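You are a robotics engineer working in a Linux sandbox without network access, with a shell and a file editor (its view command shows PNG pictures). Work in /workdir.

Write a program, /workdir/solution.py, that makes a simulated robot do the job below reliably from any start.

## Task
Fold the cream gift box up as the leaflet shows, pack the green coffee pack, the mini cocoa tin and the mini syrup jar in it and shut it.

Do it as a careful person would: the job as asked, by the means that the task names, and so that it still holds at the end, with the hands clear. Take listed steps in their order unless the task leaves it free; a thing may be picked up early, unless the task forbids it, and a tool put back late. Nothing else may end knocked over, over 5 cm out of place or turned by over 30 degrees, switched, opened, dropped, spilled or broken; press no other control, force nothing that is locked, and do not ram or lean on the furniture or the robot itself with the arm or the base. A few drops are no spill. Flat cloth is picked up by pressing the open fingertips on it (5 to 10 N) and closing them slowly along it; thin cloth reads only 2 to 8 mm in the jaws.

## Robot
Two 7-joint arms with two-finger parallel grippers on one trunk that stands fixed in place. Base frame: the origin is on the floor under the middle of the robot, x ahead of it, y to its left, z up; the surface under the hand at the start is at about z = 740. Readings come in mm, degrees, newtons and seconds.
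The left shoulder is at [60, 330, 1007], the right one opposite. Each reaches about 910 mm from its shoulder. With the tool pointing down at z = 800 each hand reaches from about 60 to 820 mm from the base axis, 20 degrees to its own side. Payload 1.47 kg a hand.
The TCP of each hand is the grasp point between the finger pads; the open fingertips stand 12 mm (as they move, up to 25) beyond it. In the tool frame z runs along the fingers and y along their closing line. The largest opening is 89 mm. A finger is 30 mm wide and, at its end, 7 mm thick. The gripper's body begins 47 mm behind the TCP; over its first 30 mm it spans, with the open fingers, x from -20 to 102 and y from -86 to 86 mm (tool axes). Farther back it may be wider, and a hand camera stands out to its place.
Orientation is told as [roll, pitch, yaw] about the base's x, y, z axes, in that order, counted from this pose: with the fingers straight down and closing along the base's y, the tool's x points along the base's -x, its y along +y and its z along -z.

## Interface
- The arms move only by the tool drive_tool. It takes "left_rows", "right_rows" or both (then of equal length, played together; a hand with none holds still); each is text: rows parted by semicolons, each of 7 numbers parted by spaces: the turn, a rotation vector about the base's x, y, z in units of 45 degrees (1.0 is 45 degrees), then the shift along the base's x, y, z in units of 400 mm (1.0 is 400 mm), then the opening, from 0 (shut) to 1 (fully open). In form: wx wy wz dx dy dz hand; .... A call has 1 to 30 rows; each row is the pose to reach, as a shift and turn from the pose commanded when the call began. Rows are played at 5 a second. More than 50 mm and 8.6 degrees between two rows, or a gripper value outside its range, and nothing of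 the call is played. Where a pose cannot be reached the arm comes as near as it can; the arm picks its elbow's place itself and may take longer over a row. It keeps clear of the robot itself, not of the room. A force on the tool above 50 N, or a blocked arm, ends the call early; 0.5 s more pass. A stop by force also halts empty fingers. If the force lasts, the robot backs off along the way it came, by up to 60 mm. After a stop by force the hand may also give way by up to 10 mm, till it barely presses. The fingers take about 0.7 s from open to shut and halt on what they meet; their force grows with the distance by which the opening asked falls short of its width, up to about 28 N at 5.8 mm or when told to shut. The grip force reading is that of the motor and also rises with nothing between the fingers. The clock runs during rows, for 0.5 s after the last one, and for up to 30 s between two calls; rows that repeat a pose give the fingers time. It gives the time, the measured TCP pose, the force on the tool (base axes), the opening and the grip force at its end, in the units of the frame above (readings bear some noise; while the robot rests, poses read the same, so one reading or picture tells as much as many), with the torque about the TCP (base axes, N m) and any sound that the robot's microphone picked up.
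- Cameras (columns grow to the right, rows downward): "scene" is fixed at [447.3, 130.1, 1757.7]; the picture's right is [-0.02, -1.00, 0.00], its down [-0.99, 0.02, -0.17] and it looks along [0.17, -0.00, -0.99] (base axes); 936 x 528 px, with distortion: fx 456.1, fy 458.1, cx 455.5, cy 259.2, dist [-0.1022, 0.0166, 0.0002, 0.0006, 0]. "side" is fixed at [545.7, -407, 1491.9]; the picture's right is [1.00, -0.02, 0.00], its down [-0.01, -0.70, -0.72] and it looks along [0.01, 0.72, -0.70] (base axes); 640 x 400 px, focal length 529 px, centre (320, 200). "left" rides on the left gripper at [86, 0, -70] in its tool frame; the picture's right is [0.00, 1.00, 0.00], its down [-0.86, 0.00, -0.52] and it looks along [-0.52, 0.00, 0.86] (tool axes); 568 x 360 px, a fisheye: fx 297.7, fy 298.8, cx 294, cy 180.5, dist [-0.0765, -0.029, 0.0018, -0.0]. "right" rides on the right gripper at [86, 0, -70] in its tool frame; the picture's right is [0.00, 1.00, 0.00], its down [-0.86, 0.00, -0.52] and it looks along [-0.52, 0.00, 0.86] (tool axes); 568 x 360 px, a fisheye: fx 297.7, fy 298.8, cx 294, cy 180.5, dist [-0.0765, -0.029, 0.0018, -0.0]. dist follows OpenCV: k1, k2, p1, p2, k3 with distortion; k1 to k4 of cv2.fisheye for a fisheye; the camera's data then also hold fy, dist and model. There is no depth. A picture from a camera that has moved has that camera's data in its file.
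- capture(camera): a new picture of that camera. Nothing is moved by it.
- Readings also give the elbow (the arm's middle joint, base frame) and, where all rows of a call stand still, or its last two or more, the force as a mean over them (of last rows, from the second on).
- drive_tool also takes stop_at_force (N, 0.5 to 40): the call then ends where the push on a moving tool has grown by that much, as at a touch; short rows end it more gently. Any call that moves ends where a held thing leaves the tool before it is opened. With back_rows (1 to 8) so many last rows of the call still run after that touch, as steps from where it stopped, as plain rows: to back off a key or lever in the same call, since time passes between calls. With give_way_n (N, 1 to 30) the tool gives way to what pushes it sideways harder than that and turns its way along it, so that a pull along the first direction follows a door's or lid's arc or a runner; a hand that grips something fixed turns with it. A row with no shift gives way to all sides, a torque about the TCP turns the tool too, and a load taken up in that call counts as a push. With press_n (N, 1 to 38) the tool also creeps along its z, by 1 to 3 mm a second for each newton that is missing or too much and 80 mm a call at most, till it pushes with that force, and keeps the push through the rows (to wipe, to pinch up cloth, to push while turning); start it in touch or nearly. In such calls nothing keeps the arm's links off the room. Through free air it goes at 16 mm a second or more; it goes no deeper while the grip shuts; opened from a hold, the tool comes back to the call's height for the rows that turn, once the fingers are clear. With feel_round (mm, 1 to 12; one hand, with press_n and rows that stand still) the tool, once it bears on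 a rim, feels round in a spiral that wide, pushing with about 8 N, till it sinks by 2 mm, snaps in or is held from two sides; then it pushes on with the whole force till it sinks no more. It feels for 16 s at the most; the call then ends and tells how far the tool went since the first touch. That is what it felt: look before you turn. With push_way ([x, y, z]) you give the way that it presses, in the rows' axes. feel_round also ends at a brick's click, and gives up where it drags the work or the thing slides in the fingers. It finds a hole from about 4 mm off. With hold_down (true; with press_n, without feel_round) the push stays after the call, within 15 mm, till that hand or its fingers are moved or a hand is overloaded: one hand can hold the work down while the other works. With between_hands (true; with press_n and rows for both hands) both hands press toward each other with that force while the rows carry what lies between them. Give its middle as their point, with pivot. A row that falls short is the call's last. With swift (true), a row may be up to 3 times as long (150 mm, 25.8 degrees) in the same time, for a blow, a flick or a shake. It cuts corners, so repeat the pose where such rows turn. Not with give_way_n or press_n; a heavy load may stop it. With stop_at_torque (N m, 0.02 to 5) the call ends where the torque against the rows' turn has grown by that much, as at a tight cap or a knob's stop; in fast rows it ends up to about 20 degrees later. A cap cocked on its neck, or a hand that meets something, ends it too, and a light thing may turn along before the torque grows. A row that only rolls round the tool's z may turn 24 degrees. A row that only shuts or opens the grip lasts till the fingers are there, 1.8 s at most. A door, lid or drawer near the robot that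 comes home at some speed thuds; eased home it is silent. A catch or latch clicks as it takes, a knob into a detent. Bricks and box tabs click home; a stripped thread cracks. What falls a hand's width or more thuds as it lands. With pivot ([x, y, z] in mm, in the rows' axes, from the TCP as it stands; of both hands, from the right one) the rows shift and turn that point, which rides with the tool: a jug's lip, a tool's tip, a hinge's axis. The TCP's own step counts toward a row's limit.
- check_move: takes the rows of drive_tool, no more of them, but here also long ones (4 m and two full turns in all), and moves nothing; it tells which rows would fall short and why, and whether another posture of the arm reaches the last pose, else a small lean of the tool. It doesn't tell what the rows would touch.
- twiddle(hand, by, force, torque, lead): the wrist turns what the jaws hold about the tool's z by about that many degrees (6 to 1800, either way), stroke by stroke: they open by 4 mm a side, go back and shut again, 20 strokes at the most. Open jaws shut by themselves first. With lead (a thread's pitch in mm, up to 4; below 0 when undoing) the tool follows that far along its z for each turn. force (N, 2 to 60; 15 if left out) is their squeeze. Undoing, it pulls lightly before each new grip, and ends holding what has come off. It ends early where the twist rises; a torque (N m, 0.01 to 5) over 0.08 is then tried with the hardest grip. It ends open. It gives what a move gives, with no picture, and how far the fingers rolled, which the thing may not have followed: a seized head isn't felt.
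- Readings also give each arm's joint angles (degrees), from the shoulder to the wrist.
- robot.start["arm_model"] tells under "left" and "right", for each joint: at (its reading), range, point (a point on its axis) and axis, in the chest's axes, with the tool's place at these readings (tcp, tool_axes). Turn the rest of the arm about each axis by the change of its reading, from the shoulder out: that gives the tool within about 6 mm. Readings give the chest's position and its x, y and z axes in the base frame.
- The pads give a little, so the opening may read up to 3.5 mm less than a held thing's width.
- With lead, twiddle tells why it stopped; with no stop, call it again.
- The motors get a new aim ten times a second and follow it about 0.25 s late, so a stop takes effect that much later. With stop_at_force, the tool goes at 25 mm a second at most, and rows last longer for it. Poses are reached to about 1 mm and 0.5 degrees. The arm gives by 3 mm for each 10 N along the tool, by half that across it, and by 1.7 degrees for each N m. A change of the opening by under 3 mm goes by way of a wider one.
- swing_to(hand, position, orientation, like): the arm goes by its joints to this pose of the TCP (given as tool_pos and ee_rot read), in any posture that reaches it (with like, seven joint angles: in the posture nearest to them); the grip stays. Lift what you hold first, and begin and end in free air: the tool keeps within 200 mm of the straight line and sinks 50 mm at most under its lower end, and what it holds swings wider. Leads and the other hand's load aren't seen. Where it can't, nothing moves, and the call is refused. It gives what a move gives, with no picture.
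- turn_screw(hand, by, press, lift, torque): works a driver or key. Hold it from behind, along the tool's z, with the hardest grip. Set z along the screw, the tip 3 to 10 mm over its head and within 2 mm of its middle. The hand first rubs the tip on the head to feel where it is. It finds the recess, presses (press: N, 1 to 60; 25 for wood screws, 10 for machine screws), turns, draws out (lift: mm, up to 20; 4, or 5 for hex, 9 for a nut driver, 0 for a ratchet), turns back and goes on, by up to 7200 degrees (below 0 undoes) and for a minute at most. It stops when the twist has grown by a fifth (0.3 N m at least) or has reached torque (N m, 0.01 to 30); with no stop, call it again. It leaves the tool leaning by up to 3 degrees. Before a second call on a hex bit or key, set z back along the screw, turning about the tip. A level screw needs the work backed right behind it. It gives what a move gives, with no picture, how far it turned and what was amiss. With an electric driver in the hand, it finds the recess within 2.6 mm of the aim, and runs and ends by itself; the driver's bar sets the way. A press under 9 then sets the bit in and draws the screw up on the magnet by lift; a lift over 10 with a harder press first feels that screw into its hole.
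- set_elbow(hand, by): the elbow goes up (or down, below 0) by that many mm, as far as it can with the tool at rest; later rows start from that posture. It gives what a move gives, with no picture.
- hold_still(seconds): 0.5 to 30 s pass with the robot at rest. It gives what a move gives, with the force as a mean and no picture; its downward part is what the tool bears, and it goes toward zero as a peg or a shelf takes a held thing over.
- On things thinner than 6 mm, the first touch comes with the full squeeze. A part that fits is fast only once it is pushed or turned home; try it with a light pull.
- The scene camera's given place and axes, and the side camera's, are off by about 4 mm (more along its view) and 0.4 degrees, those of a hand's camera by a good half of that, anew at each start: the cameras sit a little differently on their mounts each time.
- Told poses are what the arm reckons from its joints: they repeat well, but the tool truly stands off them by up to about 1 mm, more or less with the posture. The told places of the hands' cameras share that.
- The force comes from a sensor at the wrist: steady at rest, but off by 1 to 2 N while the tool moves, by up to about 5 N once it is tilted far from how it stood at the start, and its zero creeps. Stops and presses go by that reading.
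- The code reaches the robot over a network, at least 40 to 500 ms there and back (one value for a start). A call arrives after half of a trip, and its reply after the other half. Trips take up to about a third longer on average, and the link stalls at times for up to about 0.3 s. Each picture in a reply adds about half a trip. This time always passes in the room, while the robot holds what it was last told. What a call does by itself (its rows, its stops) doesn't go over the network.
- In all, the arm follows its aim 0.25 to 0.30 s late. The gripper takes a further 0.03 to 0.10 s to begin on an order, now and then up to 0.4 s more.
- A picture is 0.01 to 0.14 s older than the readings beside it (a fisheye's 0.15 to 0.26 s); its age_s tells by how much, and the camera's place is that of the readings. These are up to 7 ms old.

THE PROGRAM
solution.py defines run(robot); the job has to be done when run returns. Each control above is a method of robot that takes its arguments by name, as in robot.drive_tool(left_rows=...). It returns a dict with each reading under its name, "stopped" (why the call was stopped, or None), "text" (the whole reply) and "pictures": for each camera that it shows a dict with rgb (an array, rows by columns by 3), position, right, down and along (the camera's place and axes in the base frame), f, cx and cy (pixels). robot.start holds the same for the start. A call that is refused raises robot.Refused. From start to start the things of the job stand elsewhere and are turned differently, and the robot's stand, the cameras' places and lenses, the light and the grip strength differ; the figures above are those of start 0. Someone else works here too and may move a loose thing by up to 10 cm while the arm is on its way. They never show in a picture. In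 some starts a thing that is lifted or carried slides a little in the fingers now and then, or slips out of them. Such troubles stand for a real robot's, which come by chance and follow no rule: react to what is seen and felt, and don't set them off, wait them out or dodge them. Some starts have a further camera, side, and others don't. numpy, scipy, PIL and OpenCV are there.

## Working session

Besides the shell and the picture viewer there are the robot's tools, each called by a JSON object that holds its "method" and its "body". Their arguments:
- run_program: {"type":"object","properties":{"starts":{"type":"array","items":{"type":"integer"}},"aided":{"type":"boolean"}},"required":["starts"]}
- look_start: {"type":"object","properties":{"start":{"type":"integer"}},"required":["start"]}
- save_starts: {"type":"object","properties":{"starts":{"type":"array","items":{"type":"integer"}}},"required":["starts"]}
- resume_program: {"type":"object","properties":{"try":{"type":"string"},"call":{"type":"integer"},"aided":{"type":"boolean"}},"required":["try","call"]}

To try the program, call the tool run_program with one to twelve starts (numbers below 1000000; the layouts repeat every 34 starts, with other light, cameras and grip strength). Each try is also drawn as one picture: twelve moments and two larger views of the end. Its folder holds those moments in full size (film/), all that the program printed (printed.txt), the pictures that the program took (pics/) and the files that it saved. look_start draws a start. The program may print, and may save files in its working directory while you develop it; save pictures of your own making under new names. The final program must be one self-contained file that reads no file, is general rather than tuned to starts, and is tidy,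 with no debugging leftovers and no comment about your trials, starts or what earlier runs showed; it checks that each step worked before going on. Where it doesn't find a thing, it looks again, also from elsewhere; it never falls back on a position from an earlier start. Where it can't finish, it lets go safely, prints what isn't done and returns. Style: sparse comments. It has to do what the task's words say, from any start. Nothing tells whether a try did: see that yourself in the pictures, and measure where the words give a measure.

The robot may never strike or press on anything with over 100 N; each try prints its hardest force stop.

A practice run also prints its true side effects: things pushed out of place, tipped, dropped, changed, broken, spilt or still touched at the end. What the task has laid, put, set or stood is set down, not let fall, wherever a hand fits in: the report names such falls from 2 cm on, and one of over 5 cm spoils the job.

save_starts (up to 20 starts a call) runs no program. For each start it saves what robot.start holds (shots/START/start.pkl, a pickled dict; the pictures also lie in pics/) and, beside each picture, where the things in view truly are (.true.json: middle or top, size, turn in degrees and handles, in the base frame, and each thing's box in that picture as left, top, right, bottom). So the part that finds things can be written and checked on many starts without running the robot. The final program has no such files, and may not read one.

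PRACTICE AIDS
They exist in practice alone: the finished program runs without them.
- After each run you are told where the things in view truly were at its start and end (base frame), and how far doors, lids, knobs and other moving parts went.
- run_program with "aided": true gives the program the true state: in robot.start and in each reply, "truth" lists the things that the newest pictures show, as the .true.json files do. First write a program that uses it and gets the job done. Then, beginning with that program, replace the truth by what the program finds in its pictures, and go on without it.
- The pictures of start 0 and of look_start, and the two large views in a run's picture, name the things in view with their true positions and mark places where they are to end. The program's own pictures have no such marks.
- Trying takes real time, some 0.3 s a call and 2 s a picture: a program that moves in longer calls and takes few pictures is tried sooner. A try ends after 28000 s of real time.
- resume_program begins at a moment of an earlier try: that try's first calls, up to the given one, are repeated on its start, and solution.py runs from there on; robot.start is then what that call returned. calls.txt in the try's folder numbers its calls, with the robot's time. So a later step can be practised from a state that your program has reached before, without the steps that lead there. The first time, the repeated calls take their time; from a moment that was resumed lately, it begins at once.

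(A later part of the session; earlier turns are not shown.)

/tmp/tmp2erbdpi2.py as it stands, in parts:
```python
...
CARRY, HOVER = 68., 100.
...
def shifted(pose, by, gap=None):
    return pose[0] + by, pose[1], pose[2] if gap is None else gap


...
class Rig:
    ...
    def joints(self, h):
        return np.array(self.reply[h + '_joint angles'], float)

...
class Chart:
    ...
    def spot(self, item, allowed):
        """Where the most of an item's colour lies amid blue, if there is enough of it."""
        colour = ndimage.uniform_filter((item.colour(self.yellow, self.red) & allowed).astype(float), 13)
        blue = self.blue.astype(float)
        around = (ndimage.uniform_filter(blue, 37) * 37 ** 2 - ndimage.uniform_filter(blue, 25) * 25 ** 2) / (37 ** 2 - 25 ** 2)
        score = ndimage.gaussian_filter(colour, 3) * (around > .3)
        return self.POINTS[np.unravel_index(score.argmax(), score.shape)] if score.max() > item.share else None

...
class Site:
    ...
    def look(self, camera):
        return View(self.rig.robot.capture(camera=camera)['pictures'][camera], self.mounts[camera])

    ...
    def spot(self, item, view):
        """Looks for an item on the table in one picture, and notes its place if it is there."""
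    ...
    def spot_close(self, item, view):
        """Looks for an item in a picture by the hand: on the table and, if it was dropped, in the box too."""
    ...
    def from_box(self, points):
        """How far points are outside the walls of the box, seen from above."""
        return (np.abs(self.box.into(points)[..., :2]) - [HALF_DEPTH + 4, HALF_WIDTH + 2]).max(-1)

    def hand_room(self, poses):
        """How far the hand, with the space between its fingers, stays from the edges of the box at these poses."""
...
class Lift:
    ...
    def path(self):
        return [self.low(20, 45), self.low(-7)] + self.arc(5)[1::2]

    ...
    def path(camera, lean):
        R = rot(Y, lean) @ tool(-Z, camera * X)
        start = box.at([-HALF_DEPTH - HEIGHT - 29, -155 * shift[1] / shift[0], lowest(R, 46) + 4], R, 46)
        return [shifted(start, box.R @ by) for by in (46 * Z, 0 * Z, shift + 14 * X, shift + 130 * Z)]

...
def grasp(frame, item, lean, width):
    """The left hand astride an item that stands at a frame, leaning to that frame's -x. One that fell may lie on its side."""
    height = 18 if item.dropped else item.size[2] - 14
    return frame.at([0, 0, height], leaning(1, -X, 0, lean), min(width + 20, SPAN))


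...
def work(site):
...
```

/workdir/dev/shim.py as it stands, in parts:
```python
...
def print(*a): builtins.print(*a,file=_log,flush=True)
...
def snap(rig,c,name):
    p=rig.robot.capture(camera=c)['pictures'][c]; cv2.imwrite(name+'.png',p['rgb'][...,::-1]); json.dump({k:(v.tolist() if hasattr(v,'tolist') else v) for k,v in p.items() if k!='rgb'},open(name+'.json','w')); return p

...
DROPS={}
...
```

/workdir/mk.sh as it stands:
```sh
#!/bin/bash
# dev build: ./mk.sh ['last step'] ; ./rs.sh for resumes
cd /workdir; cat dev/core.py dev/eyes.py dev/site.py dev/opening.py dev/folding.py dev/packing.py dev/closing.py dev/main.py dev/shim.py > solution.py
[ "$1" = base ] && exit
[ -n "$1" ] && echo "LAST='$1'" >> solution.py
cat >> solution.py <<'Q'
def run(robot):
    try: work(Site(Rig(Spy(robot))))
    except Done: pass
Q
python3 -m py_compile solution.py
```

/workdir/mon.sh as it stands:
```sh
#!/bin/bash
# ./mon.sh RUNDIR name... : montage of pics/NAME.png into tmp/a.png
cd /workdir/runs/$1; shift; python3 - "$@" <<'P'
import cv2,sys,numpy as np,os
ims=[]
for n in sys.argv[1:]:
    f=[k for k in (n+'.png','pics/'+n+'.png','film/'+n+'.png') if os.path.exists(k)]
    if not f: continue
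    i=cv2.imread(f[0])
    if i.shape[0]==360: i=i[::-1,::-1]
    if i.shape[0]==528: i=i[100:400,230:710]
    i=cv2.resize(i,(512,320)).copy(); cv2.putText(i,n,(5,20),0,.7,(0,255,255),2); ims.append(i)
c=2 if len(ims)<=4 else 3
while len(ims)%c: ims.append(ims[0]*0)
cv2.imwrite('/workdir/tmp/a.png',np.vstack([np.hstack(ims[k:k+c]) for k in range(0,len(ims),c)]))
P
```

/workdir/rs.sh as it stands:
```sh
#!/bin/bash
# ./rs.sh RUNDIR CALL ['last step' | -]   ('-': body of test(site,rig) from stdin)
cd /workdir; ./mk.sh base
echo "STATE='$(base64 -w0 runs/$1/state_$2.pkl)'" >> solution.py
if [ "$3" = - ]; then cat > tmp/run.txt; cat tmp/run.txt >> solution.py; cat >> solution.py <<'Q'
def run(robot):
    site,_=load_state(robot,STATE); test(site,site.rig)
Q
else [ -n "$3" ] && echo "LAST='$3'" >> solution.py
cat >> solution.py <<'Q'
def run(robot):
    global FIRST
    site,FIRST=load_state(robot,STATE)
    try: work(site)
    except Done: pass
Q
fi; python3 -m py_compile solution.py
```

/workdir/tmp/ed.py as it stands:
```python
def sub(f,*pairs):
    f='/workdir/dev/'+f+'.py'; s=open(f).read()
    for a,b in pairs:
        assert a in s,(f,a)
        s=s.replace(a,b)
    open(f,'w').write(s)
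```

```bash
cd /workdir; cat > lg.sh <<'E'
#!/bin/bash
# ./lg.sh RUNDIR : trimmed log
sed 's/ F[=~].*box/ box/; s/ t0$//' runs/$1/log.txt | grep -v '^   swing' | cut -c1-${2:-170}
E
chmod +x lg.sh; ./lg.sh 075_start307
```

```text
== pack the coffee pack c218 t346 box[472, 12, 741] 0
locate [473.1  13.2] -0.6 share 0.46/0.48 c220 t346 box[472, 12, 741] 0
spot coffee pack [759.6 428.6] 7 0.80 c221 t346 box[472, 12, 741] 0
plan 0 least 40 swing L c221 t346 F[0.4 0.1 0. ] gap27.5/0.0 box[472, 12, 741] 0
spot coffee pack [758.7 432.5] 7 0.35 c225 t359 box[472, 12, 741] 0
take coffee pack L c228 t365 F[0.1 0.3 0. ] gap41.1/27.6 box[472, 12, 741] 0
down at 0.0 L c242 t380 F[0.2 0.1 1.9] gap41.1/27.7 box[472, 12, 741] 0
plan 0 least 66 L c245 t382 F[0.1 0.1 0. ] gap48.4/0.0 box[472, 12, 741] 0
spot coffee pack [477.3 271.4] -0 0.79 c247 t384 box[472, 12, 741] 0
plan 0 least 24 swing L c247 t384 F[ 0.2  0.1 -0.1] gap88.9/0.0 box[472, 12, 741] 0
spot coffee pack [478.1 272.9] -0 0.67 c251 t393 box[472, 12, 741] 0
take coffee pack L c254 t399 F[0.7 0.2 0.2] gap41.1/27.4 box[472, 12, 741] 0
locate [472.8  11.6] -0.5 share 0.60/0.61 c257 t400 box[472, 12, 741] 0
down at -2.0 L c271 t415 F[-0.5  1.5  4. ] gap41.1/27.5 box[472, 12, 741] 0
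== pack the cocoa tin c273 t418 box[472, 12, 741] 0
locate [473.3  11.5] -0.4 share 0.71/0.68 c275 t418 box[472, 12, 741] 0
spot cocoa tin [602.3 442.2] 2 0.97 c276 t418 box[472, 12, 741] 0
plan 0 least 29 L c276 t418 F[ 0.5  0.  -0.2] gap48.4/0.1 box[472, 12, 741] 0
spot cocoa tin [603. 445.] -0 1.00 c278 t424 box[472, 12, 741] 0
take cocoa tin L c281 t430 F[ 0.5  0.3 -0.2] gap44.0/27.5 box[472, 12, 741] 0
locate [473.4  10.7] -0.2 share 0.41/0.43 c284 t433 box[472, 12, 741] 0
down at 4.0 L c295 t445 F[0.7 1.  4.2] gap44.0/27.3 box[472, 12, 741] 0
== pack the syrup jar c297 t448 box[472, 12, 741] 0
locate [473.3  12.6] -0.5 share 0.55/0.56 c299 t448 box[472, 12, 741] 0
spot syrup jar [677.5 414.2] -20 0.64 c300 t448 box[472, 12, 741] 0
plan 0 least 48 L c300 t448 F[ 0.6  0.2 -0.2] gap51.7/0.0 box[472, 12, 741] 0
spot syrup jar [673.9 416. ] -41 0.43 c302 t453 box[472, 12, 741] 0
take syrup jar L c305 t458 F[0.2 0.3 0. ] gap39.6/27.9 box[472, 12, 741] 0
locate [473.7  11.7] -0.2 share 0.61/0.58 c308 t462 box[472, 12, 741] 0
down at -2.0 L c322 t476 F[-0.9  1.1  3.1] gap39.6/28.1 box[472, 12, 741] 0
```

```bash
cd /workdir && ./rs.sh 074_start307 218 - <<'E'
def test(site,rig):
    global FIRST,LAST
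    FIRST,LAST='pack the coffee pack','pack the syrup jar'
    rig.wall-=2
    DROPS.update({'coffee pack':[20],'cocoa tin':[122],'syrup jar':[62]})
    try: work(site)
    except Done: pass
    snap(rig,'scene','end')
E
```

```text
(no output)
```

{"method": "resume_program", "body": {"try": "074_start307", "call": 218, "aided": true}}

```text
start 307: the program ran to its end; ended at 542 s after 185 calls; force stops 0; side effects: gift coffee was dropped, not set down; green coffee pack was let fall 6 cm into its place; picture: runs/076_start307/film.png
truly, at the start (base frame, mm): cream gift box middle [570.0, 143.0, 741.0], turned -116.0 degrees; green coffee pack middle [759.0, 431.0, 756.0], turned 97.0 degrees; cream gift box inside top [574.0, 141.0, 743.0], turned -116.0 degrees; mini cocoa tin middle [601.0, 444.0, 758.0], turned -62.0 degrees; mini syrup jar middle [676.0, 416.0, 760.0], turned 114.0 degrees; cream gift box right inner wall middle [494.0, -16.0, 741.0], turned to 0.0 degrees (shut 90.0, open 0.0); cream gift box right wall top middle [506.0, 10.0, 741.0], turned to -0.0 degrees (shut 90.0, open 0.0); cream gift box right outer wall middle [519.0, 36.0, 741.0], turned to -0.0 degrees (shut 90.0, open 0.0); cream gift box right front ear middle [454.0, 74.0, 741.0], turned to -0.0 degrees (shut 90.0, open 0.0); cream gift box right back ear middle [590.0, 9.0, 741.0], turned to 0.0 degrees (shut 90.0, open 0.0); cream gift box front wall middle [501.0, 176.0, 741.0], turned to 0.0 degrees (shut 90.0, open 0.0); cream gift box back wall middle [640.0, 110.0, 741.0], turned to -0.0 degrees (shut 90.0, open 0.0); cream gift box right lid wing middle [665.0, -14.0, 741.0], turned to 0.0 degrees (shut 90.0, open 0.0); cream gift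 box left front ear middle [550.0, 277.0, 741.0], turned to -0.0 degrees (shut 90.0, open 0.0); cream gift box lid middle [708.0, 77.0, 741.0], turned to -0.0 degrees (shut 90.0, open 0.0); cream gift box left outer wall middle [622.0, 250.0, 741.0], turned to -0.0 degrees (shut 90.0, open 0.0)
truly, at the end (base frame, mm): cream gift box middle [472.0, 12.0, 741.0], turned -90.0 degrees; green coffee pack middle [470.0, 30.0, 759.0], turned 92.0 degrees; cream gift box inside top [476.0, 12.0, 743.0], turned -90.0 degrees; mini cocoa tin middle [601.0, 444.0, 758.0], turned -62.0 degrees; mini syrup jar middle [676.0, 416.0, 760.0], turned 114.0 degrees; cream gift box left lid wing middle [535.0, 112.0, 843.0], turned to 0.7 degrees (shut 90.0, open 0.0); cream gift box left wall top middle [473.0, 102.0, 793.0], turned to 88.6 degrees (shut 90.0, open 0.0); cream gift box left front ear middle [441.0, 102.0, 768.0], turned to 89.3 degrees (shut 90.0, open 0.0); cream gift box left outer wall middle [473.0, 105.0, 767.0], turned to 89.4 degrees (shut 90.0, open 0.0); cream gift box left inner wall middle [473.0, 98.0, 768.0], turned to 90.6 degrees (shut 90.0, open 0.0); cream gift box tuck flap middle [543.0, 11.0, 913.0], turned to -0.4 degrees (shut 90.0, open 0.0); cream gift box front wall middle [418.0, 12.0, 767.0], turned to 83.7 degrees (shut 90.0, open 0.0); cream gift box lid middle [535.0, 11.0, 842.0], turned to 0.0 degrees (shut 90.0, open 0.0); cream gift box right lid wing middle [534.0, -89.0, 843.0], turned to 0.3 degrees (shut 90.0, open 0.0); cream gift box right wall top middle [472.0, -79.0, 793.0], turned to 88.4 degrees (shut 90.0, open 0.0); cream gift box right front ear middle [440.0, -78.0, 768.0], turned to 89.3 degrees (shut 90.0, open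 0.0)
truly, parts that move: cream gift box right inner wall turns from 90 (shut) to 0 (open) degrees: 0 at the start, 0 to 90.8 on the way, 90.8 at the end; cream gift box right wall top turns from 90 (shut) to 0 (open) degrees: -0 at the start, -0 to 88.4 on the way, 88.4 at the end; cream gift box right outer wall turns from 90 (shut) to 0 (open) degrees: -0 at the start, -0 to 89.4 on the way, 89.4 at the end; cream gift box right front ear turns from 90 (shut) to 0 (open) degrees: -0 at the start, -0 to 89.3 on the way, 89.3 at the end; cream gift box right back ear turns from 90 (shut) to 0 (open) degrees: 0 at the start, 0 to 89.3 on the way, 89.3 at the end; cream gift box front wall turns from 90 (shut) to 0 (open) degrees: 0 at the start, 0 to 83.7 on the way, 83.7 at the end; cream gift box back wall turns from 90 (shut) to 0 (open) degrees: -0 at the start, -0 to 83.9 on the way, 83.9 at the end; cream gift box right lid wing turns from 90 (shut) to 0 (open) degrees: 0 at the start, 0 to 0.3 on the way, 0.3 at the end
```

```bash
cd /workdir && ./lg.sh 076_start307 | sed -n '12,100p'; ls runs/076_start307/pics | grep -v json | tr '\n' ' '
```

```text
plan 0 least 66 L c253 t402 F[ 0.3  0.4 -0.1] gap48.4/0.1 box[472, 12, 741] 0
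spot coffee pack [481.4 270.2] -0 0.85 c255 t404 box[472, 12, 741] 0
plan 0 least 24 swing L c255 t404 F[ 0.6  0.1 -0.4] gap88.9/0.0 box[472, 12, 741] 0
spot coffee pack [482.3 271.8] -0 0.69 c259 t414 box[472, 12, 741] 0
take coffee pack L c262 t419 F[ 0.4  0.2 -0.3] gap41.1/28.0 box[472, 12, 741] 0
locate [473.1  11.4] -0.5 share 0.60/0.68 c265 t421 box[472, 12, 741] 0
DROPPED coffee pack 20
Trouble in the step "pack the coffee pack": the coffee pack slipped out of the fingers
plan 0 least 68 L c269 t427 F[ 0.5  0.2 -0.2] gap0.0/21.0 box[472, 12, 741] 0
== pack the coffee pack c270 t430 box[472, 12, 741] 0
locate [473.7  10.5] -0.3 share 0.62/0.55 c272 t430 box[472, 12, 741] 0
plan 0 least 68 L c273 t430 F[ 0.5  0.3 -0.3] gap40.0/0.0 box[472, 12, 741] 0
in box coffee pack [-2.8 19.5  0. ] 5 c275 t435 box[472, 12, 741] 0
plan 0 least 48 L c275 t435 F[ 0.5  0.3 -0.1] gap88.4/0.1 box[472, 12, 741] 0
in box coffee pack [15.1 25.6  0. ] 0 c277 t436 box[472, 12, 741] 0
plan 0 least 48 L c278 t436 F[0.3 0.2 0. ] gap62.5/0.1 box[472, 12, 741] 0
in box coffee pack [-5.8 19.5  0. ] 5 c280 t438 box[472, 12, 741] 0
plan 0 least 49 L c280 t438 F[0.5 0.3 0. ] gap88.9/0.0 box[472, 12, 741] 0
in box coffee pack [15.1 25.6  0. ] 0 c282 t440 box[472, 12, 741] 0
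plan 0 least 49 L c283 t440 F[ 0.6  0.1 -0.2] gap62.5/0.2 box[472, 12, 741] 0
in box coffee pack [-2.8 19.5  0. ] 5 c285 t442 box[472, 12, 741] 0
plan 0 least 48 L c285 t442 F[0.3 0.3 0. ] gap88.4/0.0 box[472, 12, 741] 0
in box coffee pack [15.1 25.6  0. ] 0 c287 t444 box[472, 12, 741] 0
plan 0 least 48 L c288 t444 F[ 0.5  0.  -0.3] gap61.6/0.1 box[472, 12, 741] 0
in box coffee pack [ 0.2 19.5  0. ] 0 c290 t446 box[472, 12, 741] 0
plan 0 least 46 L c290 t446 F[ 0.6  0.3 -0.3] gap88.9/0.0 box[472, 12, 741] 0
in box coffee pack [15.1 22.6  0. ] 0 c292 t448 box[472, 12, 741] 0
plan 0 least 46 L c293 t448 F[ 0.5 -0.1 -0.4] gap62.5/0.0 box[472, 12, 741] 0
in box coffee pack [-5.8 19.5  0. ] 5 c295 t450 box[472, 12, 741] 0
plan 0 least 49 L c295 t450 F[ 0.4  0.4 -0.1] gap88.9/0.0 box[472, 12, 741] 0
in box coffee pack [15.1 25.6  0. ] 0 c297 t451 box[472, 12, 741] 0
plan 0 least 49 L c298 t451 F[ 0.4  0.3 -0.2] gap62.5/0.2 box[472, 12, 741] 0
in box coffee pack [-2.8 19.5  0. ] 5 c300 t453 box[472, 12, 741] 0
plan 0 least 48 L c300 t453 F[ 0.4  0.4 -0.1] gap88.9/0.0 box[472, 12, 741] 0
in box coffee pack [15.1 25.6  0. ] 0 c302 t455 box[472, 12, 741] 0
plan 0 least 48 L c303 t455 F[ 0.5  0.2 -0.1] gap62.0/0.1 box[472, 12, 741] 0
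in box coffee pack [ 0.2 19.5  0. ] 0 c305 t457 box[472, 12, 741] 0
plan 0 least 46 L c305 t457 F[ 0.2  0.1 -0.2] gap88.9/0.0 box[472, 12, 741] 0
in box coffee pack [15.1 22.6  0. ] 5 c307 t459 box[472, 12, 741] 0
plan 0 least 46 L c308 t459 F[ 0.6  0.  -0.1] gap62.5/0.1 box[472, 12, 741] 0
in box coffee pack [ 0.2 19.5  0. ] 5 c310 t461 box[472, 12, 741] 0
plan 0 least 46 L c310 t461 F[ 0.3  0.2 -0.4] gap88.9/0.0 box[472, 12, 741] 0
in box coffee pack [15.1 25.6  0. ] 0 c312 t462 box[472, 12, 741] 0
Trouble in the step "pack the coffee pack": the coffee pack could not be put in its place
plan 0 least 68 L c313 t464 F[ 0.6  0.2 -0.5] gap62.7/0.1 box[472, 12, 741] 0
== pack the coffee pack c314 t468 box[472, 12, 741] 0
locate [473.8  10.3] -0.5 share 0.67/0.67 c316 t468 box[472, 12, 741] 0
plan 0 least 53 L c317 t468 F[0.6 0.2 0. ] gap40.0/0.0 box[472, 12, 741] 0
in box coffee pack [-3.  19.7  0. ] 0 c319 t472 box[472, 12, 741] 0
plan 0 least 48 L c319 t472 F[ 0.2  0.4 -0.3] gap88.9/0.1 box[472, 12, 741] 0
in box coffee pack [15.  22.8  0. ] 5 c321 t474 box[472, 12, 741] 0
plan 0 least 48 L c322 t474 F[ 0.5  0.1 -0.2] gap62.5/0.0 box[472, 12, 741] 0
in box coffee pack [ 0.  19.7  0. ] 0 c324 t476 box[472, 12, 741] 0
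plan 0 least 46 L c324 t476 F[ 0.5  0.3 -0.3] gap88.9/0.0 box[472, 12, 741] 0
in box coffee pack [15.  25.8  0. ] 0 c326 t478 box[472, 12, 741] 0
plan 0 least 46 L c327 t478 F[ 0.7  0.1 -0.1] gap62.5/0.1 box[472, 12, 741] 0
in box coffee pack [-3.  19.7  0. ] 5 c329 t480 box[472, 12, 741] 0
plan 0 least 48 L c329 t480 F[ 0.3  0.2 -0.3] gap88.9/0.0 box[472, 12, 741] 0
in box coffee pack [15.  25.8  0. ] 0 c331 t481 box[472, 12, 741] 0
plan 0 least 48 L c332 t481 F[ 0.2  0.2 -0.4] gap62.5/0.0 box[472, 12, 741] 0
in box coffee pack [ 0.  19.7  0. ] 5 c334 t483 box[472, 12, 741] 0
plan 0 least 46 L c334 t483 F[ 0.4  0.4 -0.2] gap88.9/0.1 box[472, 12, 741] 0
in box coffee pack [15.  25.8  0. ] 0 c336 t485 box[472, 12, 741] 0
plan 0 least 46 L c337 t485 F[ 0.6  0.1 -0.4] gap62.0/0.1 box[472, 12, 741] 0
in box coffee pack [ 0.  19.7  0. ] 5 c339 t487 box[472, 12, 741] 0
plan 0 least 46 L c339 t487 F[ 0.4  0.5 -0.2] gap88.9/0.1 box[472, 12, 741] 0
in box coffee pack [15.  25.8  0. ] 0 c341 t489 box[472, 12, 741] 0
plan 0 least 46 L c342 t489 F[ 0.5  0.1 -0.3] gap61.6/0.0 box[472, 12, 741] 0
in box coffee pack [ 0.  19.7  0. ] 0 c344 t491 box[472, 12, 741] 0
plan 0 least 46 L c344 t491 F[0.6 0.2 0. ] gap88.9/0.0 box[472, 12, 741] 0
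in box coffee pack [15.  22.8  0. ] 5 c346 t493 box[472, 12, 741] 0
plan 0 least 46 L c347 t493 F[ 0.5 -0.1 -0.3] gap62.5/0.1 box[472, 12, 741] 0
in box coffee pack [ 0.  19.7  0. ] 5 c349 t495 box[472, 12, 741] 0
plan 0 least 46 L c349 t495 F[0.2 0.4 0. ] gap88.4/0.1 box[472, 12, 741] 0
in box coffee pack [15.  25.8  0. ] 0 c351 t496 box[472, 12, 741] 0
plan 0 least 46 L c352 t496 F[ 0.3  0.2 -0.2] gap62.0/0.1 box[472, 12, 741] 0
in box coffee pack [-6.  19.6  0. ] 5 c354 t498 box[472, 12, 741] 0
plan 0 least 49 L c354 t498 F[ 0.3  0.2 -0.4] gap88.9/0.1 box[472, 12, 741] 0
in box coffee pack [15.  25.8  0. ] 0 c356 t500 box[472, 12, 741] 0
Trouble in the step "pack the coffee pack": the coffee pack could not be put in its place
plan 0 least 60 L c357 t502 F[ 0.5  0.1 -0.4] gap62.5/0.1 box[472, 12, 741] 0
== pack the coffee pack c358 t505 box[472, 12, 741] 0
locate [473.7  10.2] -0.8 share 0.63/0.57 c360 t505 box[472, 12, 741] 0
plan 0 least 57 L c361 t505 F[ 0.7  0.1 -0.2] gap40.5/0.1 box[472, 12, 741] 0
in box coffee pack [ 0.1 19.8  0. ] 5 c363 t509 box[472, 12, 741] 0
plan 0 least 46 L c363 t509 F[ 0.5  0.5 -0.4] gap88.9/0.0 box[472, 12, 741] 0
in box coffee pack [15. 26.  0.] 5 c365 t511 box[472, 12, 741] 0
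plan 0 least 46 L c366 t511 F[ 0.5  0.2 -0.1] gap62.5/0.0 box[472, 12, 741] 0
in box coffee pack [-2.9 19.8  0. ] 5 c368 t513 box[472, 12, 741] 0
256_scene.png 257_left.png 258_scene.png 262_left.png 267_scene.png 271_left.png 292_scene.png 294_left.png 298_left.png 303_scene.png 304_left.png 310_scene.png 311_left.png 312_scene.png 314_left.png 316_left.png 317_scene.png 319_left.png 321_left.png 322_scene.png 324_left.png 326_left.png 327_scene.png 329_left.png 331_left.png 332_scene.png 334_left.png 336_left.png 337_scene.png 339_left.png 341_left.png 342_scene.png 344_left.png 346_left.png 347_scene.png 349_left.png 351_left.png 354_scene.png 355_left.png 356_scene.png 358_left.png 360_left.png 361_scene.png 363_left.png 365_left.png 366_scene.png 368_left.png 370_left.png 371_scene.png 373_left.png 375_left.png 376_scene.png 378_left.png 380_left.png 381_scene.png 383_left.png 385_left.png 386_scene.png 388_left.png 390_left.png 391_scene.png 393_left.png 395_left.png 398_scene.png 399_left.png 400_scene.png 402_left.png 404_left.png 405_scene.png 407_left.png 409_left.png 410_scene.png 412_left.png 414_left.png 415_scene.png 417_left.png 419_left.png 420_scene.png 422_left.png 424_left.png 425_scene.png 427_left.png 429_left.png 430_scene.png 432_left.png 434_left.png 435_scene.png 437_left.png 439_left.png 442_scene.png 
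```

```bash
cd /workdir && ./mon.sh 076_start307 312_scene 314_left 316_left 319_left 321_left 311_left
```

```text
(no output)
```

View /workdir/tmp/a.png

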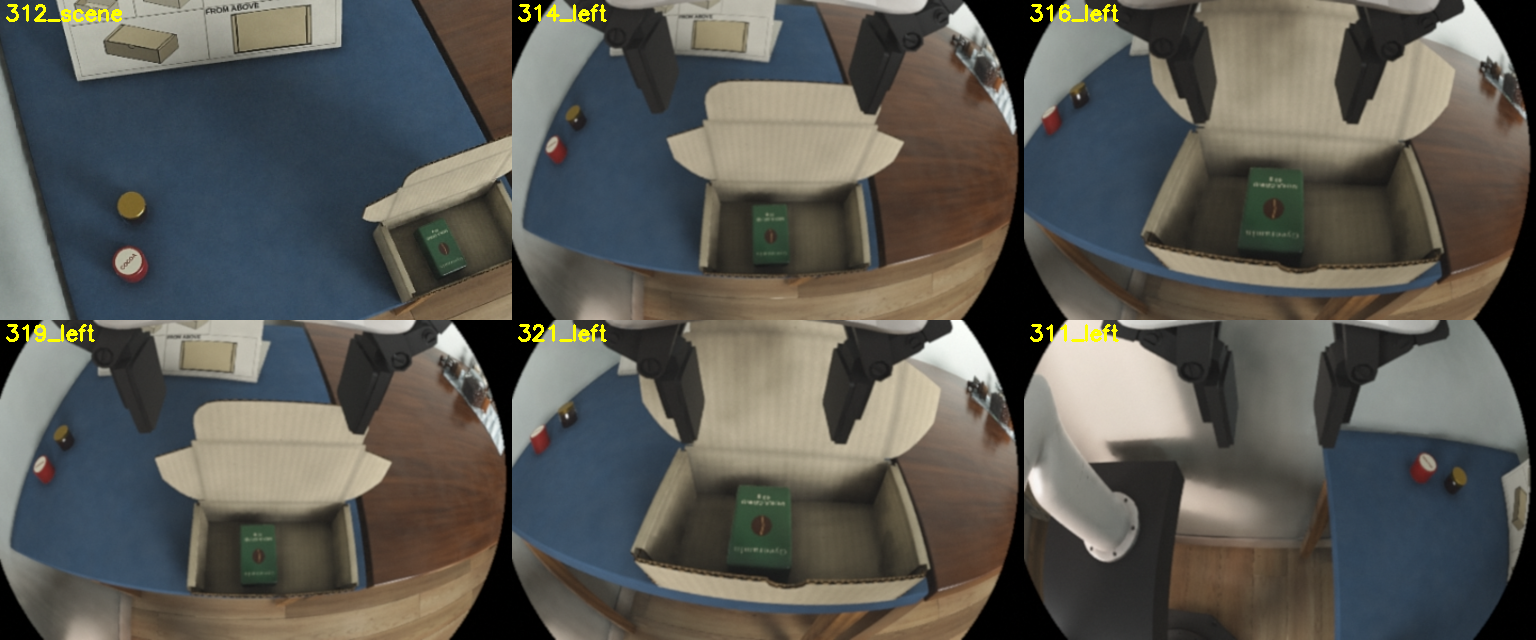

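```bash
cd /workdir && cat > tmp/e3.py <<'E'
import sys; sys.path.insert(0,'tmp')
from ed import sub
sub('site',('''    def spot_close(self, item, view):
        """Looks for an item in a picture by the hand: on the table and, if it was dropped, in the box too."""
        if self.spot(item, view):
            return True
        chart''','''    def spot_inside(self, item, view):
        """Looks for an item that was dropped in a picture from above the box."""
        chart'''),("if self.spot_close(item, view) or self.spot(item, self.look('scene')):","if self.spot(item, view) or self.spot_inside(item, view) or self.spot(item, self.look('scene')):"))
sub('packing',("if not site.spot_close(item, site.look('left')):","if site.from_box(before.o) > 0 and not site.spot(item, site.look('left')):"))
E
python3 tmp/e3.py; ./rs.sh 074_start307 218 - <<'E'
def test(site,rig):
    global FIRST,LAST
    FIRST,LAST='pack the coffee pack','pack the syrup jar'
    rig.wall-=2
    DROPS.update({'coffee pack':[20],'cocoa tin':[122],'syrup jar':[62]})
    try: work(site)
    except Done: pass
    snap(rig,'scene','end')
E
```

```text
(no output)
```

{"method": "resume_program", "body": {"try": "074_start307", "call": 218, "aided": true}}

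```text
start 307: the program ran to its end; ended at 600 s after 212 calls; force stops 0; side effects: gift syrup was dropped, not set down; mini syrup jar was let fall 7 cm into its place; picture: runs/077_start307/film.png
truly, at the start (base frame, mm): cream gift box middle [570.0, 143.0, 741.0], turned -116.0 degrees; green coffee pack middle [759.0, 431.0, 756.0], turned 97.0 degrees; cream gift box inside top [574.0, 141.0, 743.0], turned -116.0 degrees; mini cocoa tin middle [601.0, 444.0, 758.0], turned -62.0 degrees; mini syrup jar middle [676.0, 416.0, 760.0], turned 114.0 degrees; cream gift box right inner wall middle [494.0, -16.0, 741.0], turned to 0.0 degrees (shut 90.0, open 0.0); cream gift box right wall top middle [506.0, 10.0, 741.0], turned to -0.0 degrees (shut 90.0, open 0.0); cream gift box right outer wall middle [519.0, 36.0, 741.0], turned to -0.0 degrees (shut 90.0, open 0.0); cream gift box right front ear middle [454.0, 74.0, 741.0], turned to -0.0 degrees (shut 90.0, open 0.0); cream gift box right back ear middle [590.0, 9.0, 741.0], turned to 0.0 degrees (shut 90.0, open 0.0); cream gift box front wall middle [501.0, 176.0, 741.0], turned to 0.0 degrees (shut 90.0, open 0.0); cream gift box back wall middle [640.0, 110.0, 741.0], turned to -0.0 degrees (shut 90.0, open 0.0); cream gift box right lid wing middle [665.0, -14.0, 741.0], turned to 0.0 degrees (shut 90.0, open 0.0); cream gift box left front ear middle [550.0, 277.0, 741.0], turned to -0.0 degrees (shut 90.0, open 0.0); cream gift box lid middle [708.0, 77.0, 741.0], turned to -0.0 degrees (shut 90.0, open 0.0); cream gift box left outer wall middle [622.0, 250.0, 741.0], turned to -0.0 degrees (shut 90.0, open 0.0)
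truly, at the end (base frame, mm): cream gift box middle [470.0, 9.0, 741.0], turned -92.0 degrees; green coffee pack middle [471.0, -38.0, 759.0], turned 88.0 degrees; cream gift box inside top [474.0, 9.0, 743.0], turned -92.0 degrees; mini cocoa tin middle [496.0, 21.0, 761.0], turned -55.0 degrees; mini syrup jar middle [457.0, 47.0, 763.0], turned 82.0 degrees; cream gift box tuck flap middle [540.0, 7.0, 913.0], turned to -0.4 degrees (shut 90.0, open 0.0); cream gift box lid middle [532.0, 7.0, 842.0], turned to -0.0 degrees (shut 90.0, open 0.0); cream gift box left lid wing middle [535.0, 107.0, 843.0], turned to 0.7 degrees (shut 90.0, open 0.0); cream gift box right lid wing middle [529.0, -93.0, 843.0], turned to 0.3 degrees (shut 90.0, open 0.0); cream gift box left wall top middle [472.0, 99.0, 793.0], turned to 88.6 degrees (shut 90.0, open 0.0); cream gift box right wall top middle [467.0, -81.0, 793.0], turned to 88.4 degrees (shut 90.0, open 0.0); cream gift box back wall middle [524.0, 7.0, 767.0], turned to 83.8 degrees (shut 90.0, open 0.0); cream gift box left inner wall middle [472.0, 95.0, 768.0], turned to 90.6 degrees (shut 90.0, open 0.0); cream gift box left outer wall middle [472.0, 102.0, 767.0], turned to 89.4 degrees (shut 90.0, open 0.0); cream gift box front wall middle [415.0, 10.0, 767.0], turned to 83.6 degrees (shut 90.0, open 0.0); cream gift box left front ear middle [440.0, 100.0, 768.0], turned to 89.3 degrees (shut 90.0, open 0.0)
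truly, parts that move: cream gift box right inner wall turns from 90 (shut) to 0 (open) degrees: 0 at the start, 0 to 90.8 on the way, 90.8 at the end; cream gift box right wall top turns from 90 (shut) to 0 (open) degrees: -0 at the start, -0 to 88.4 on the way, 88.4 at the end; cream gift box right outer wall turns from 90 (shut) to 0 (open) degrees: -0 at the start, -0 to 89.4 on the way, 89.4 at the end; cream gift box right front ear turns from 90 (shut) to 0 (open) degrees: -0 at the start, -0 to 89.3 on the way, 89.3 at the end; cream gift box right back ear turns from 90 (shut) to 0 (open) degrees: 0 at the start, 0 to 89.3 on the way, 89.3 at the end; cream gift box front wall turns from 90 (shut) to 0 (open) degrees: 0 at the start, 0 to 83.7 on the way, 83.6 at the end; cream gift box back wall turns from 90 (shut) to 0 (open) degrees: -0 at the start, -0 to 83.9 on the way, 83.8 at the end; cream gift box right lid wing turns from 90 (shut) to 0 (open) degrees: 0 at the start, 0 to 0.3 on the way, 0.3 at the end
```

```bash
cd /workdir && ./lg.sh 077_start307 | sed -n '17,100p' | grep -v '^plan'
```

```text
== pack the coffee pack c262 t410 box[472, 12, 741] 0
locate [473.5  10.4] -0.6 share 0.61/0.59 c264 t410 box[472, 12, 741] 0
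in box coffee pack [-2.8 22.6  0. ] 175 c267 t414 box[472, 12, 741] 0
take coffee pack L c271 t421 F[0.4 0.  0. ] gap41.1/27.9 box[471, 12, 741] -2
locate [472.2  13.6] -1.8 share 0.53/0.56 c274 t422 box[471, 12, 741] -2
down at -4.0 L c289 t436 F[-0.2  1.   3.2] gap41.1/27.9 box[471, 12, 741] -2
== pack the cocoa tin c291 t439 box[470, 12, 741] -2
locate [471.8  11.2] -1.6 share 0.66/0.67 c293 t439 box[470, 12, 741] -2
spot cocoa tin [602.3 442.3] 2 0.97 c294 t439 box[470, 12, 741] -2
spot cocoa tin [601.4 444.2] -3 1.00 c296 t445 box[470, 12, 741] -2
take cocoa tin L c299 t450 F[0.4 0.2 0. ] gap44.0/27.5 box[470, 12, 741] -2
locate [471.   11.2] -1.5 share 0.43/0.43 c302 t454 box[470, 12, 741] -2
DROPPED cocoa tin 122
Trouble in the step "pack the cocoa tin": the cocoa tin slipped out of the fingers
== pack the cocoa tin c307 t462 box[470, 12, 741] -2
locate [471.7  10.4] -1.7 share 0.54/0.53 c309 t462 box[470, 12, 741] -2
spot cocoa tin [474.1 147.6] 3 0.99 c310 t462 box[470, 12, 741] -2
spot cocoa tin [474.9 149.1] -9 0.84 c314 t472 box[470, 12, 741] -2
take cocoa tin L c317 t477 F[ 0.6  0.  -0.3] gap44.0/27.7 box[470, 12, 741] -2
down at -2.0 L c332 t492 F[-1.2 -0.4  4.3] gap44.0/27.6 box[470, 12, 741] -2
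spot cocoa tin [478.4 266.9] -12 1.00 c339 t504 box[470, 12, 741] -2
spot cocoa tin [479. 270.] -2 1.00 c341 t506 box[470, 12, 741] -2
take cocoa tin L c344 t512 F[0.2 0.3 0. ] gap43.6/27.7 box[470, 12, 741] -2
locate [473.4  11.8] 0.5 share 0.18/0.22 c347 t513 box[470, 12, 741] -2
down at 10.0 L c355 t524 F[-0.2  1.2  3.2] gap43.6/28.0 box[470, 12, 741] -2
== pack the syrup jar c357 t526 box[470, 9, 741] -2
locate [470.4   9.8] -1.6 share 0.51/0.52 c359 t526 box[470, 9, 741] -2
spot syrup jar [677.1 414.4] -28 0.59 c360 t526 box[470, 9, 741] -2
spot syrup jar [675.9 416.6] 1 0.47 c364 t533 box[470, 9, 741] -2
take syrup jar L c367 t539 F[0.3 0.3 0. ] gap39.6/27.9 box[470, 9, 741] -2
locate [470.2   8.4] -1.8 share 0.50/0.50 c370 t543 box[470, 9, 741] -2
DROPPED syrup jar 62
Trouble in the step "pack the syrup jar": the syrup jar slipped out of the fingers
== pack the syrup jar c375 t552 box[470, 9, 741] -2
locate [470.8   7.7] -1.6 share 0.57/0.55 c377 t552 box[470, 9, 741] -2
in box syrup jar [-16.8  69.9   0. ] 0 c380 t556 box[470, 9, 741] -2
on top at 46 L c421 t589 F[-0.7  0.9  3.2] gap0.0/22.8 box[470, 9, 741] -2
dragged L c422 t591 F[-0.7  1.9  3.6] gap0.0/21.9 box[470, 9, 741] -2
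locate [470.8   7.6] -1.7 share 0.56/0.55 c426 t595 box[470, 9, 741] -2
in box syrup jar [-16.1  42.9   0. ] 0 c429 t600 box[470, 9, 741] -2
```

```bash
cd /workdir && ./rs.sh 072_start329 297 - <<'E'
def test(site,rig):
    global FIRST,LAST
    FIRST,LAST='pack the cocoa tin','pack the syrup jar'
    rig.wall-=2
    for i in site.items: i.slot=(i.slot[0],-i.slot[1])
    site.items[1].dropped=True
    try: work(site)
    except Done: pass
    snap(rig,'scene','end')
E
```

```text
(no output)
```

{"method": "resume_program", "body": {"try": "072_start329", "call": 297, "aided": true}}

```text
start 329: the program ran to its end; ended at 639 s after 53 calls; force stops 0; side effects: none; picture: runs/078_start329/film.png
truly, at the start (base frame, mm): cream gift box middle [515.0, 46.0, 741.0], turned -99.0 degrees; green coffee pack middle [745.0, 361.0, 756.0], turned -112.0 degrees; cream gift box inside top [519.0, 45.0, 743.0], turned -99.0 degrees; mini cocoa tin middle [596.0, 288.0, 758.0], turned 69.0 degrees; mini syrup jar middle [566.0, 378.0, 760.0], turned 48.0 degrees; cream gift box front wall middle [439.0, 58.0, 741.0], turned to 0.0 degrees (shut 90.0, open 0.0); cream gift box right front ear middle [422.0, -53.0, 741.0], turned to -0.0 degrees (shut 90.0, open 0.0); cream gift box right outer wall middle [496.0, -71.0, 741.0], turned to -0.0 degrees (shut 90.0, open 0.0); cream gift box right wall top middle [491.0, -100.0, 741.0], turned to -0.0 degrees (shut 90.0, open 0.0); cream gift box back wall middle [591.0, 34.0, 741.0], turned to -0.0 degrees (shut 90.0, open 0.0); cream gift box right inner wall middle [487.0, -128.0, 741.0], turned to 0.0 degrees (shut 90.0, open 0.0); cream gift box right back ear middle [572.0, -77.0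, 741.0], turned to 0.0 degrees (shut 90.0, open 0.0); cream gift box left front ear middle [457.0, 169.0, 741.0], turned to -0.0 degrees (shut 90.0, open 0.0); cream gift box left outer wall middle [533.0, 164.0, 741.0], turned to -0.0 degrees (shut 90.0, open 0.0); cream gift box left back ear middle [607.0, 145.0, 741.0], turned to 0.0 degrees (shut 90.0, open 0.0); cream gift box left wall top middle [538.0, 192.0, 741.0], turned to -0.0 degrees (shut 90.0, open 0.0)
truly, at the end (base frame, mm): cream gift box middle [473.0, -37.0, 741.0], turned -90.0 degrees; green coffee pack middle [475.0, 6.0, 759.0], turned 91.0 degrees; cream gift box inside top [477.0, -37.0, 743.0], turned -90.0 degrees; mini cocoa tin middle [471.0, 86.0, 758.0], turned 43.0 degrees; mini syrup jar middle [566.0, 378.0, 760.0], turned 48.0 degrees; cream gift box left lid wing middle [532.0, 64.0, 843.0], turned to 0.7 degrees (shut 90.0, open 0.0); cream gift box left wall top middle [472.0, 53.0, 792.0], turned to 92.3 degrees (shut 90.0, open 0.0); cream gift box right lid wing middle [534.0, -137.0, 843.0], turned to 0.1 degrees (shut 90.0, open 0.0); cream gift box left front ear middle [440.0, 53.0, 768.0], turned to 89.4 degrees (shut 90.0, open 0.0); cream gift box right wall top middle [473.0, -127.0, 792.0], turned to 92.4 degrees (shut 90.0, open 0.0); cream gift box right front ear middle [441.0, -127.0, 768.0], turned to 89.4 degrees (shut 90.0, open 0.0); cream gift box left outer wall middle [472.0, 56.0, 767.0], turned to 89.4 degrees (shut 90.0, open 0.0); cream gift box left inner wall middle [472.0, 49.0, 768.0], turned to 86.9 degrees (shut 90.0, open 0.0); cream gift box right outer wall middle [473.0, -131.0, 767.0], turned to 89.4 degrees (shut 90.0, open 0.0);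 cream gift box right inner wall middle [473.0, -124.0, 768.0], turned to 86.8 degrees (shut 90.0, open 0.0); cream gift box left back ear middle [503.0, 53.0, 768.0], turned to 89.4 degrees (shut 90.0, open 0.0)
truly, parts that move: cream gift box front wall turns from 90 (shut) to 0 (open) degrees: 0 at the start, 0 to 91.8 on the way, 84.4 at the end; cream gift box right front ear turns from 90 (shut) to 0 (open) degrees: -0 at the start, -0 to 154.9 on the way, 89.4 at the end; cream gift box right outer wall turns from 90 (shut) to 0 (open) degrees: -0 at the start, -0 to 90.5 on the way, 89.4 at the end; cream gift box right wall top turns from 90 (shut) to 0 (open) degrees: -0 at the start, -0 to 94.5 on the way, 92.4 at the end; cream gift box back wall turns from 90 (shut) to 0 (open) degrees: -0 at the start, -0 to 139.7 on the way, 84.9 at the end; cream gift box right inner wall turns from 90 (shut) to 0 (open) degrees: 0 at the start, 0 to 108.1 on the way, 86.8 at the end; cream gift box right back ear turns from 90 (shut) to 0 (open) degrees: 0 at the start, -0.6 to 149.2 on the way, 89.4 at the end; cream gift box left front ear turns from 90 (shut) to 0 (open) degrees: -0 at the start, -0 to 155.4 on the way, 89.4 at the end
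```

```bash
cd /workdir && ./lg.sh 078_start329 | head -70
```

```text
== pack the cocoa tin c297 t539 box[472, -36, 741] 0
locate [470.8 -37. ] 0.4 share 0.90/0.90 c299 t539 box[472, -36, 741] 0
spot cocoa tin [469.8  85.3] 13 0.66 c300 t539 box[472, -36, 741] 0
plan 0 least 42 swing L c300 t539 F[-0.9  0.4 -0.8] gap40.2/0.1 box[472, -36, 741] 0
spot cocoa tin [470.4  85.3] -0 0.63 c304 t549 box[472, -36, 741] 0
   ! call 306 stopped in row 4 (left hand): the force on the tool changed by as much as was asked; the c {}
resync 29.2 L c306 t553 F[-0.3  0.8  1.1] gap64.4/0.6 box[472, -36, 741] 0
Trouble in the step "pack the cocoa tin": a move was stopped: stopped in row 4 (left hand): the force on the tool changed by as much as was asked; the commanded pose now 
plan 0 least 67 swing L c307 t555 F[-0.8 -0.3 -1. ] gap64.4/0.1 box[472, -36, 741] 0
== pack the cocoa tin c310 t564 box[472, -36, 741] 0
locate [470.8 -37.2] 0.5 share 0.90/0.92 c312 t564 box[472, -36, 741] 0
spot cocoa tin [469.6  85.4] 12 0.69 c313 t564 box[472, -36, 741] 0
plan 0 least 43 swing L c313 t564 F[-0.4  0.3 -0.8] gap40.2/0.1 box[472, -36, 741] 0
spot cocoa tin [470.5  85.2] -0 0.62 c317 t574 box[472, -36, 741] 0
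   ! call 319 stopped in row 3 (left hand): the force on the tool changed by as much as was asked; the c {}
resync 30.2 L c319 t579 F[-0.7  0.6  0.6] gap64.4/0.4 box[472, -36, 741] 0
Trouble in the step "pack the cocoa tin": a move was stopped: stopped in row 3 (left hand): the force on the tool changed by as much as was asked; the commanded pose now 
plan 0 least 67 swing L c320 t580 F[-0.5  0.1 -0.9] gap64.4/0.1 box[472, -36, 741] 0
== pack the cocoa tin c323 t588 box[472, -36, 741] 0
locate [470.8 -37.6] 0.5 share 0.94/0.95 c325 t588 box[472, -36, 741] 0
spot cocoa tin [469.7  85.2] 12 0.73 c326 t588 box[472, -36, 741] 0
plan 0 least 42 swing L c326 t588 F[-0.6  0.  -1.1] gap40.2/0.0 box[472, -36, 741] 0
spot cocoa tin [470.4  85.2] -0 0.62 c330 t599 box[472, -36, 741] 0
   ! call 332 stopped in row 4 (left hand): the force on the tool changed by as much as was asked; the c {}
resync 29.0 L c332 t603 F[-0.5  0.1  0.9] gap64.4/0.5 box[472, -37, 741] 0
Trouble in the step "pack the cocoa tin": a move was stopped: stopped in row 4 (left hand): the force on the tool changed by as much as was asked; the commanded pose now 
plan 0 least 67 swing L c333 t605 F[-0.8 -0.5 -1. ] gap64.4/0.0 box[472, -37, 741] 0
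== pack the cocoa tin c336 t613 box[472, -37, 741] 0
locate [471.  -37.9] 0.5 share 0.91/0.91 c338 t613 box[472, -37, 741] 0
spot cocoa tin [469.7  85.3] 12 0.74 c339 t613 box[472, -37, 741] 0
plan 0 least 42 swing L c339 t613 F[-0.6  0.2 -1.1] gap40.2/0.1 box[472, -37, 741] 0
spot cocoa tin [470.3  85.1] -1 0.61 c343 t624 box[472, -37, 741] 0
   ! call 345 stopped in row 4 (left hand): the force on the tool changed by as much as was asked; the c {}
resync 29.5 L c345 t629 F[-0.8  0.6  0.2] gap64.4/0.1 box[473, -37, 741] 0
Trouble in the step "pack the cocoa tin": a move was stopped: stopped in row 4 (left hand): the force on the tool changed by as much as was asked; the commanded pose now 
plan 0 least 67 swing L c346 t630 F[-0.4 -0.1 -1. ] gap64.4/0.0 box[473, -37, 741] 0
Not done: pack the cocoa tin, pack the syrup jar
```

```bash
cd /workdir && python3 - <<'E'
import json
for l in open('/workdir/runs/078_start329/joints.txt'):
    r=json.loads(l)
    if 302<=r[0]<=307: print(r[0],'L',r[2],r[3],r[5],r[6])
E
ls runs/078_start329/film; ls runs/078_start329/pics | grep -v json | head -8; cd runs/078_start329; python3 - <<'E'
import cv2,glob,numpy as np
f=sorted(glob.glob('film/*.png')); p=sorted(glob.glob('pics/*left.png'))
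ims=[cv2.resize(cv2.imread(k),(640,400)) for k in f[1:4]]+[cv2.resize(cv2.imread(p[1]),(640,400))]
cv2.imwrite('/workdir/tmp/a.png',np.vstack([np.hstack(ims[:2]),np.hstack(ims[2:])]))
E
```

```text
302 L [465.1, 92.8, 919.7] [-0.2, -28.0, -59.5] [-0.8, -0.1, -0.6] 40.2
303 L [464.6, 93.7, 875.3] [-0.2, -28.0, -59.6] [-0.9, 0.1, -0.6] 64.4
305 L [465.4, 93.2, 825.3] [-0.2, -28.1, -59.5] [-0.9, 0.3, -0.8] 64.4
306 L [466.5, 93.4, 805.2] [-0.3, -28.2, -59.5] [-0.3, 0.8, 1.1] 64.4
307 L [449.0, 121.9, 866.3] [-0.1, -28.0, -59.6] [-0.8, -0.3, -1.0] 64.4
00_0s.png
01_44s.png
02_65s.png
03_109s.png
04_156s.png
05_200s.png
06_289s.png
07_360s.png
08_495s.png
09_589s.png
10_614s.png
11_639s.png
342_scene.png
343_left.png
344_scene.png
348_left.png
355_scene.png
356_left.png
357_scene.png
361_left.png
```

View /workdir/tmp/a.png

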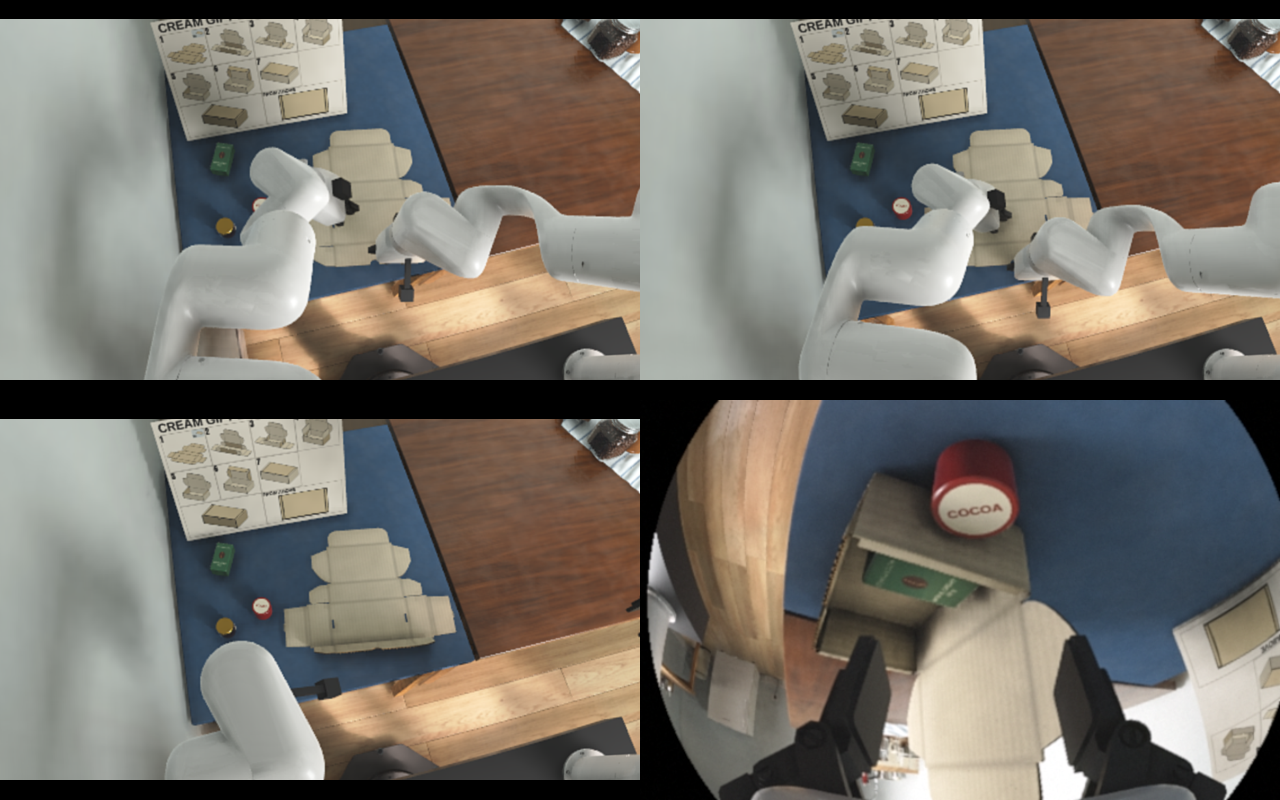

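```bash
cd /workdir && python3 - <<'E'
import sys; sys.path.insert(0,'tmp')
from ed import sub
sub('packing',("""        if room > 0 and site.hand_room([shifted(grasp(frame, item, lean, width), up * Z) for up in (0, 50, HOVER)]) > 2:
""","""        descent = [shifted(grasp(frame, item, lean, width), up * Z) for up in np.linspace(0, HOVER, 11)]
        if room > 0 and site.hand_room(descent) > 2:
"""))
E
./rs.sh 072_start329 297 - <<'E'
def test(site,rig):
    global FIRST,LAST
    FIRST,LAST='pack the cocoa tin','pack the syrup jar'
    rig.wall-=2
    for i in site.items: i.slot=(i.slot[0],-i.slot[1])
    site.items[1].dropped=True
    try: work(site)
    except Done: pass
    snap(rig,'scene','end')
E
```

```text
(no output)
```

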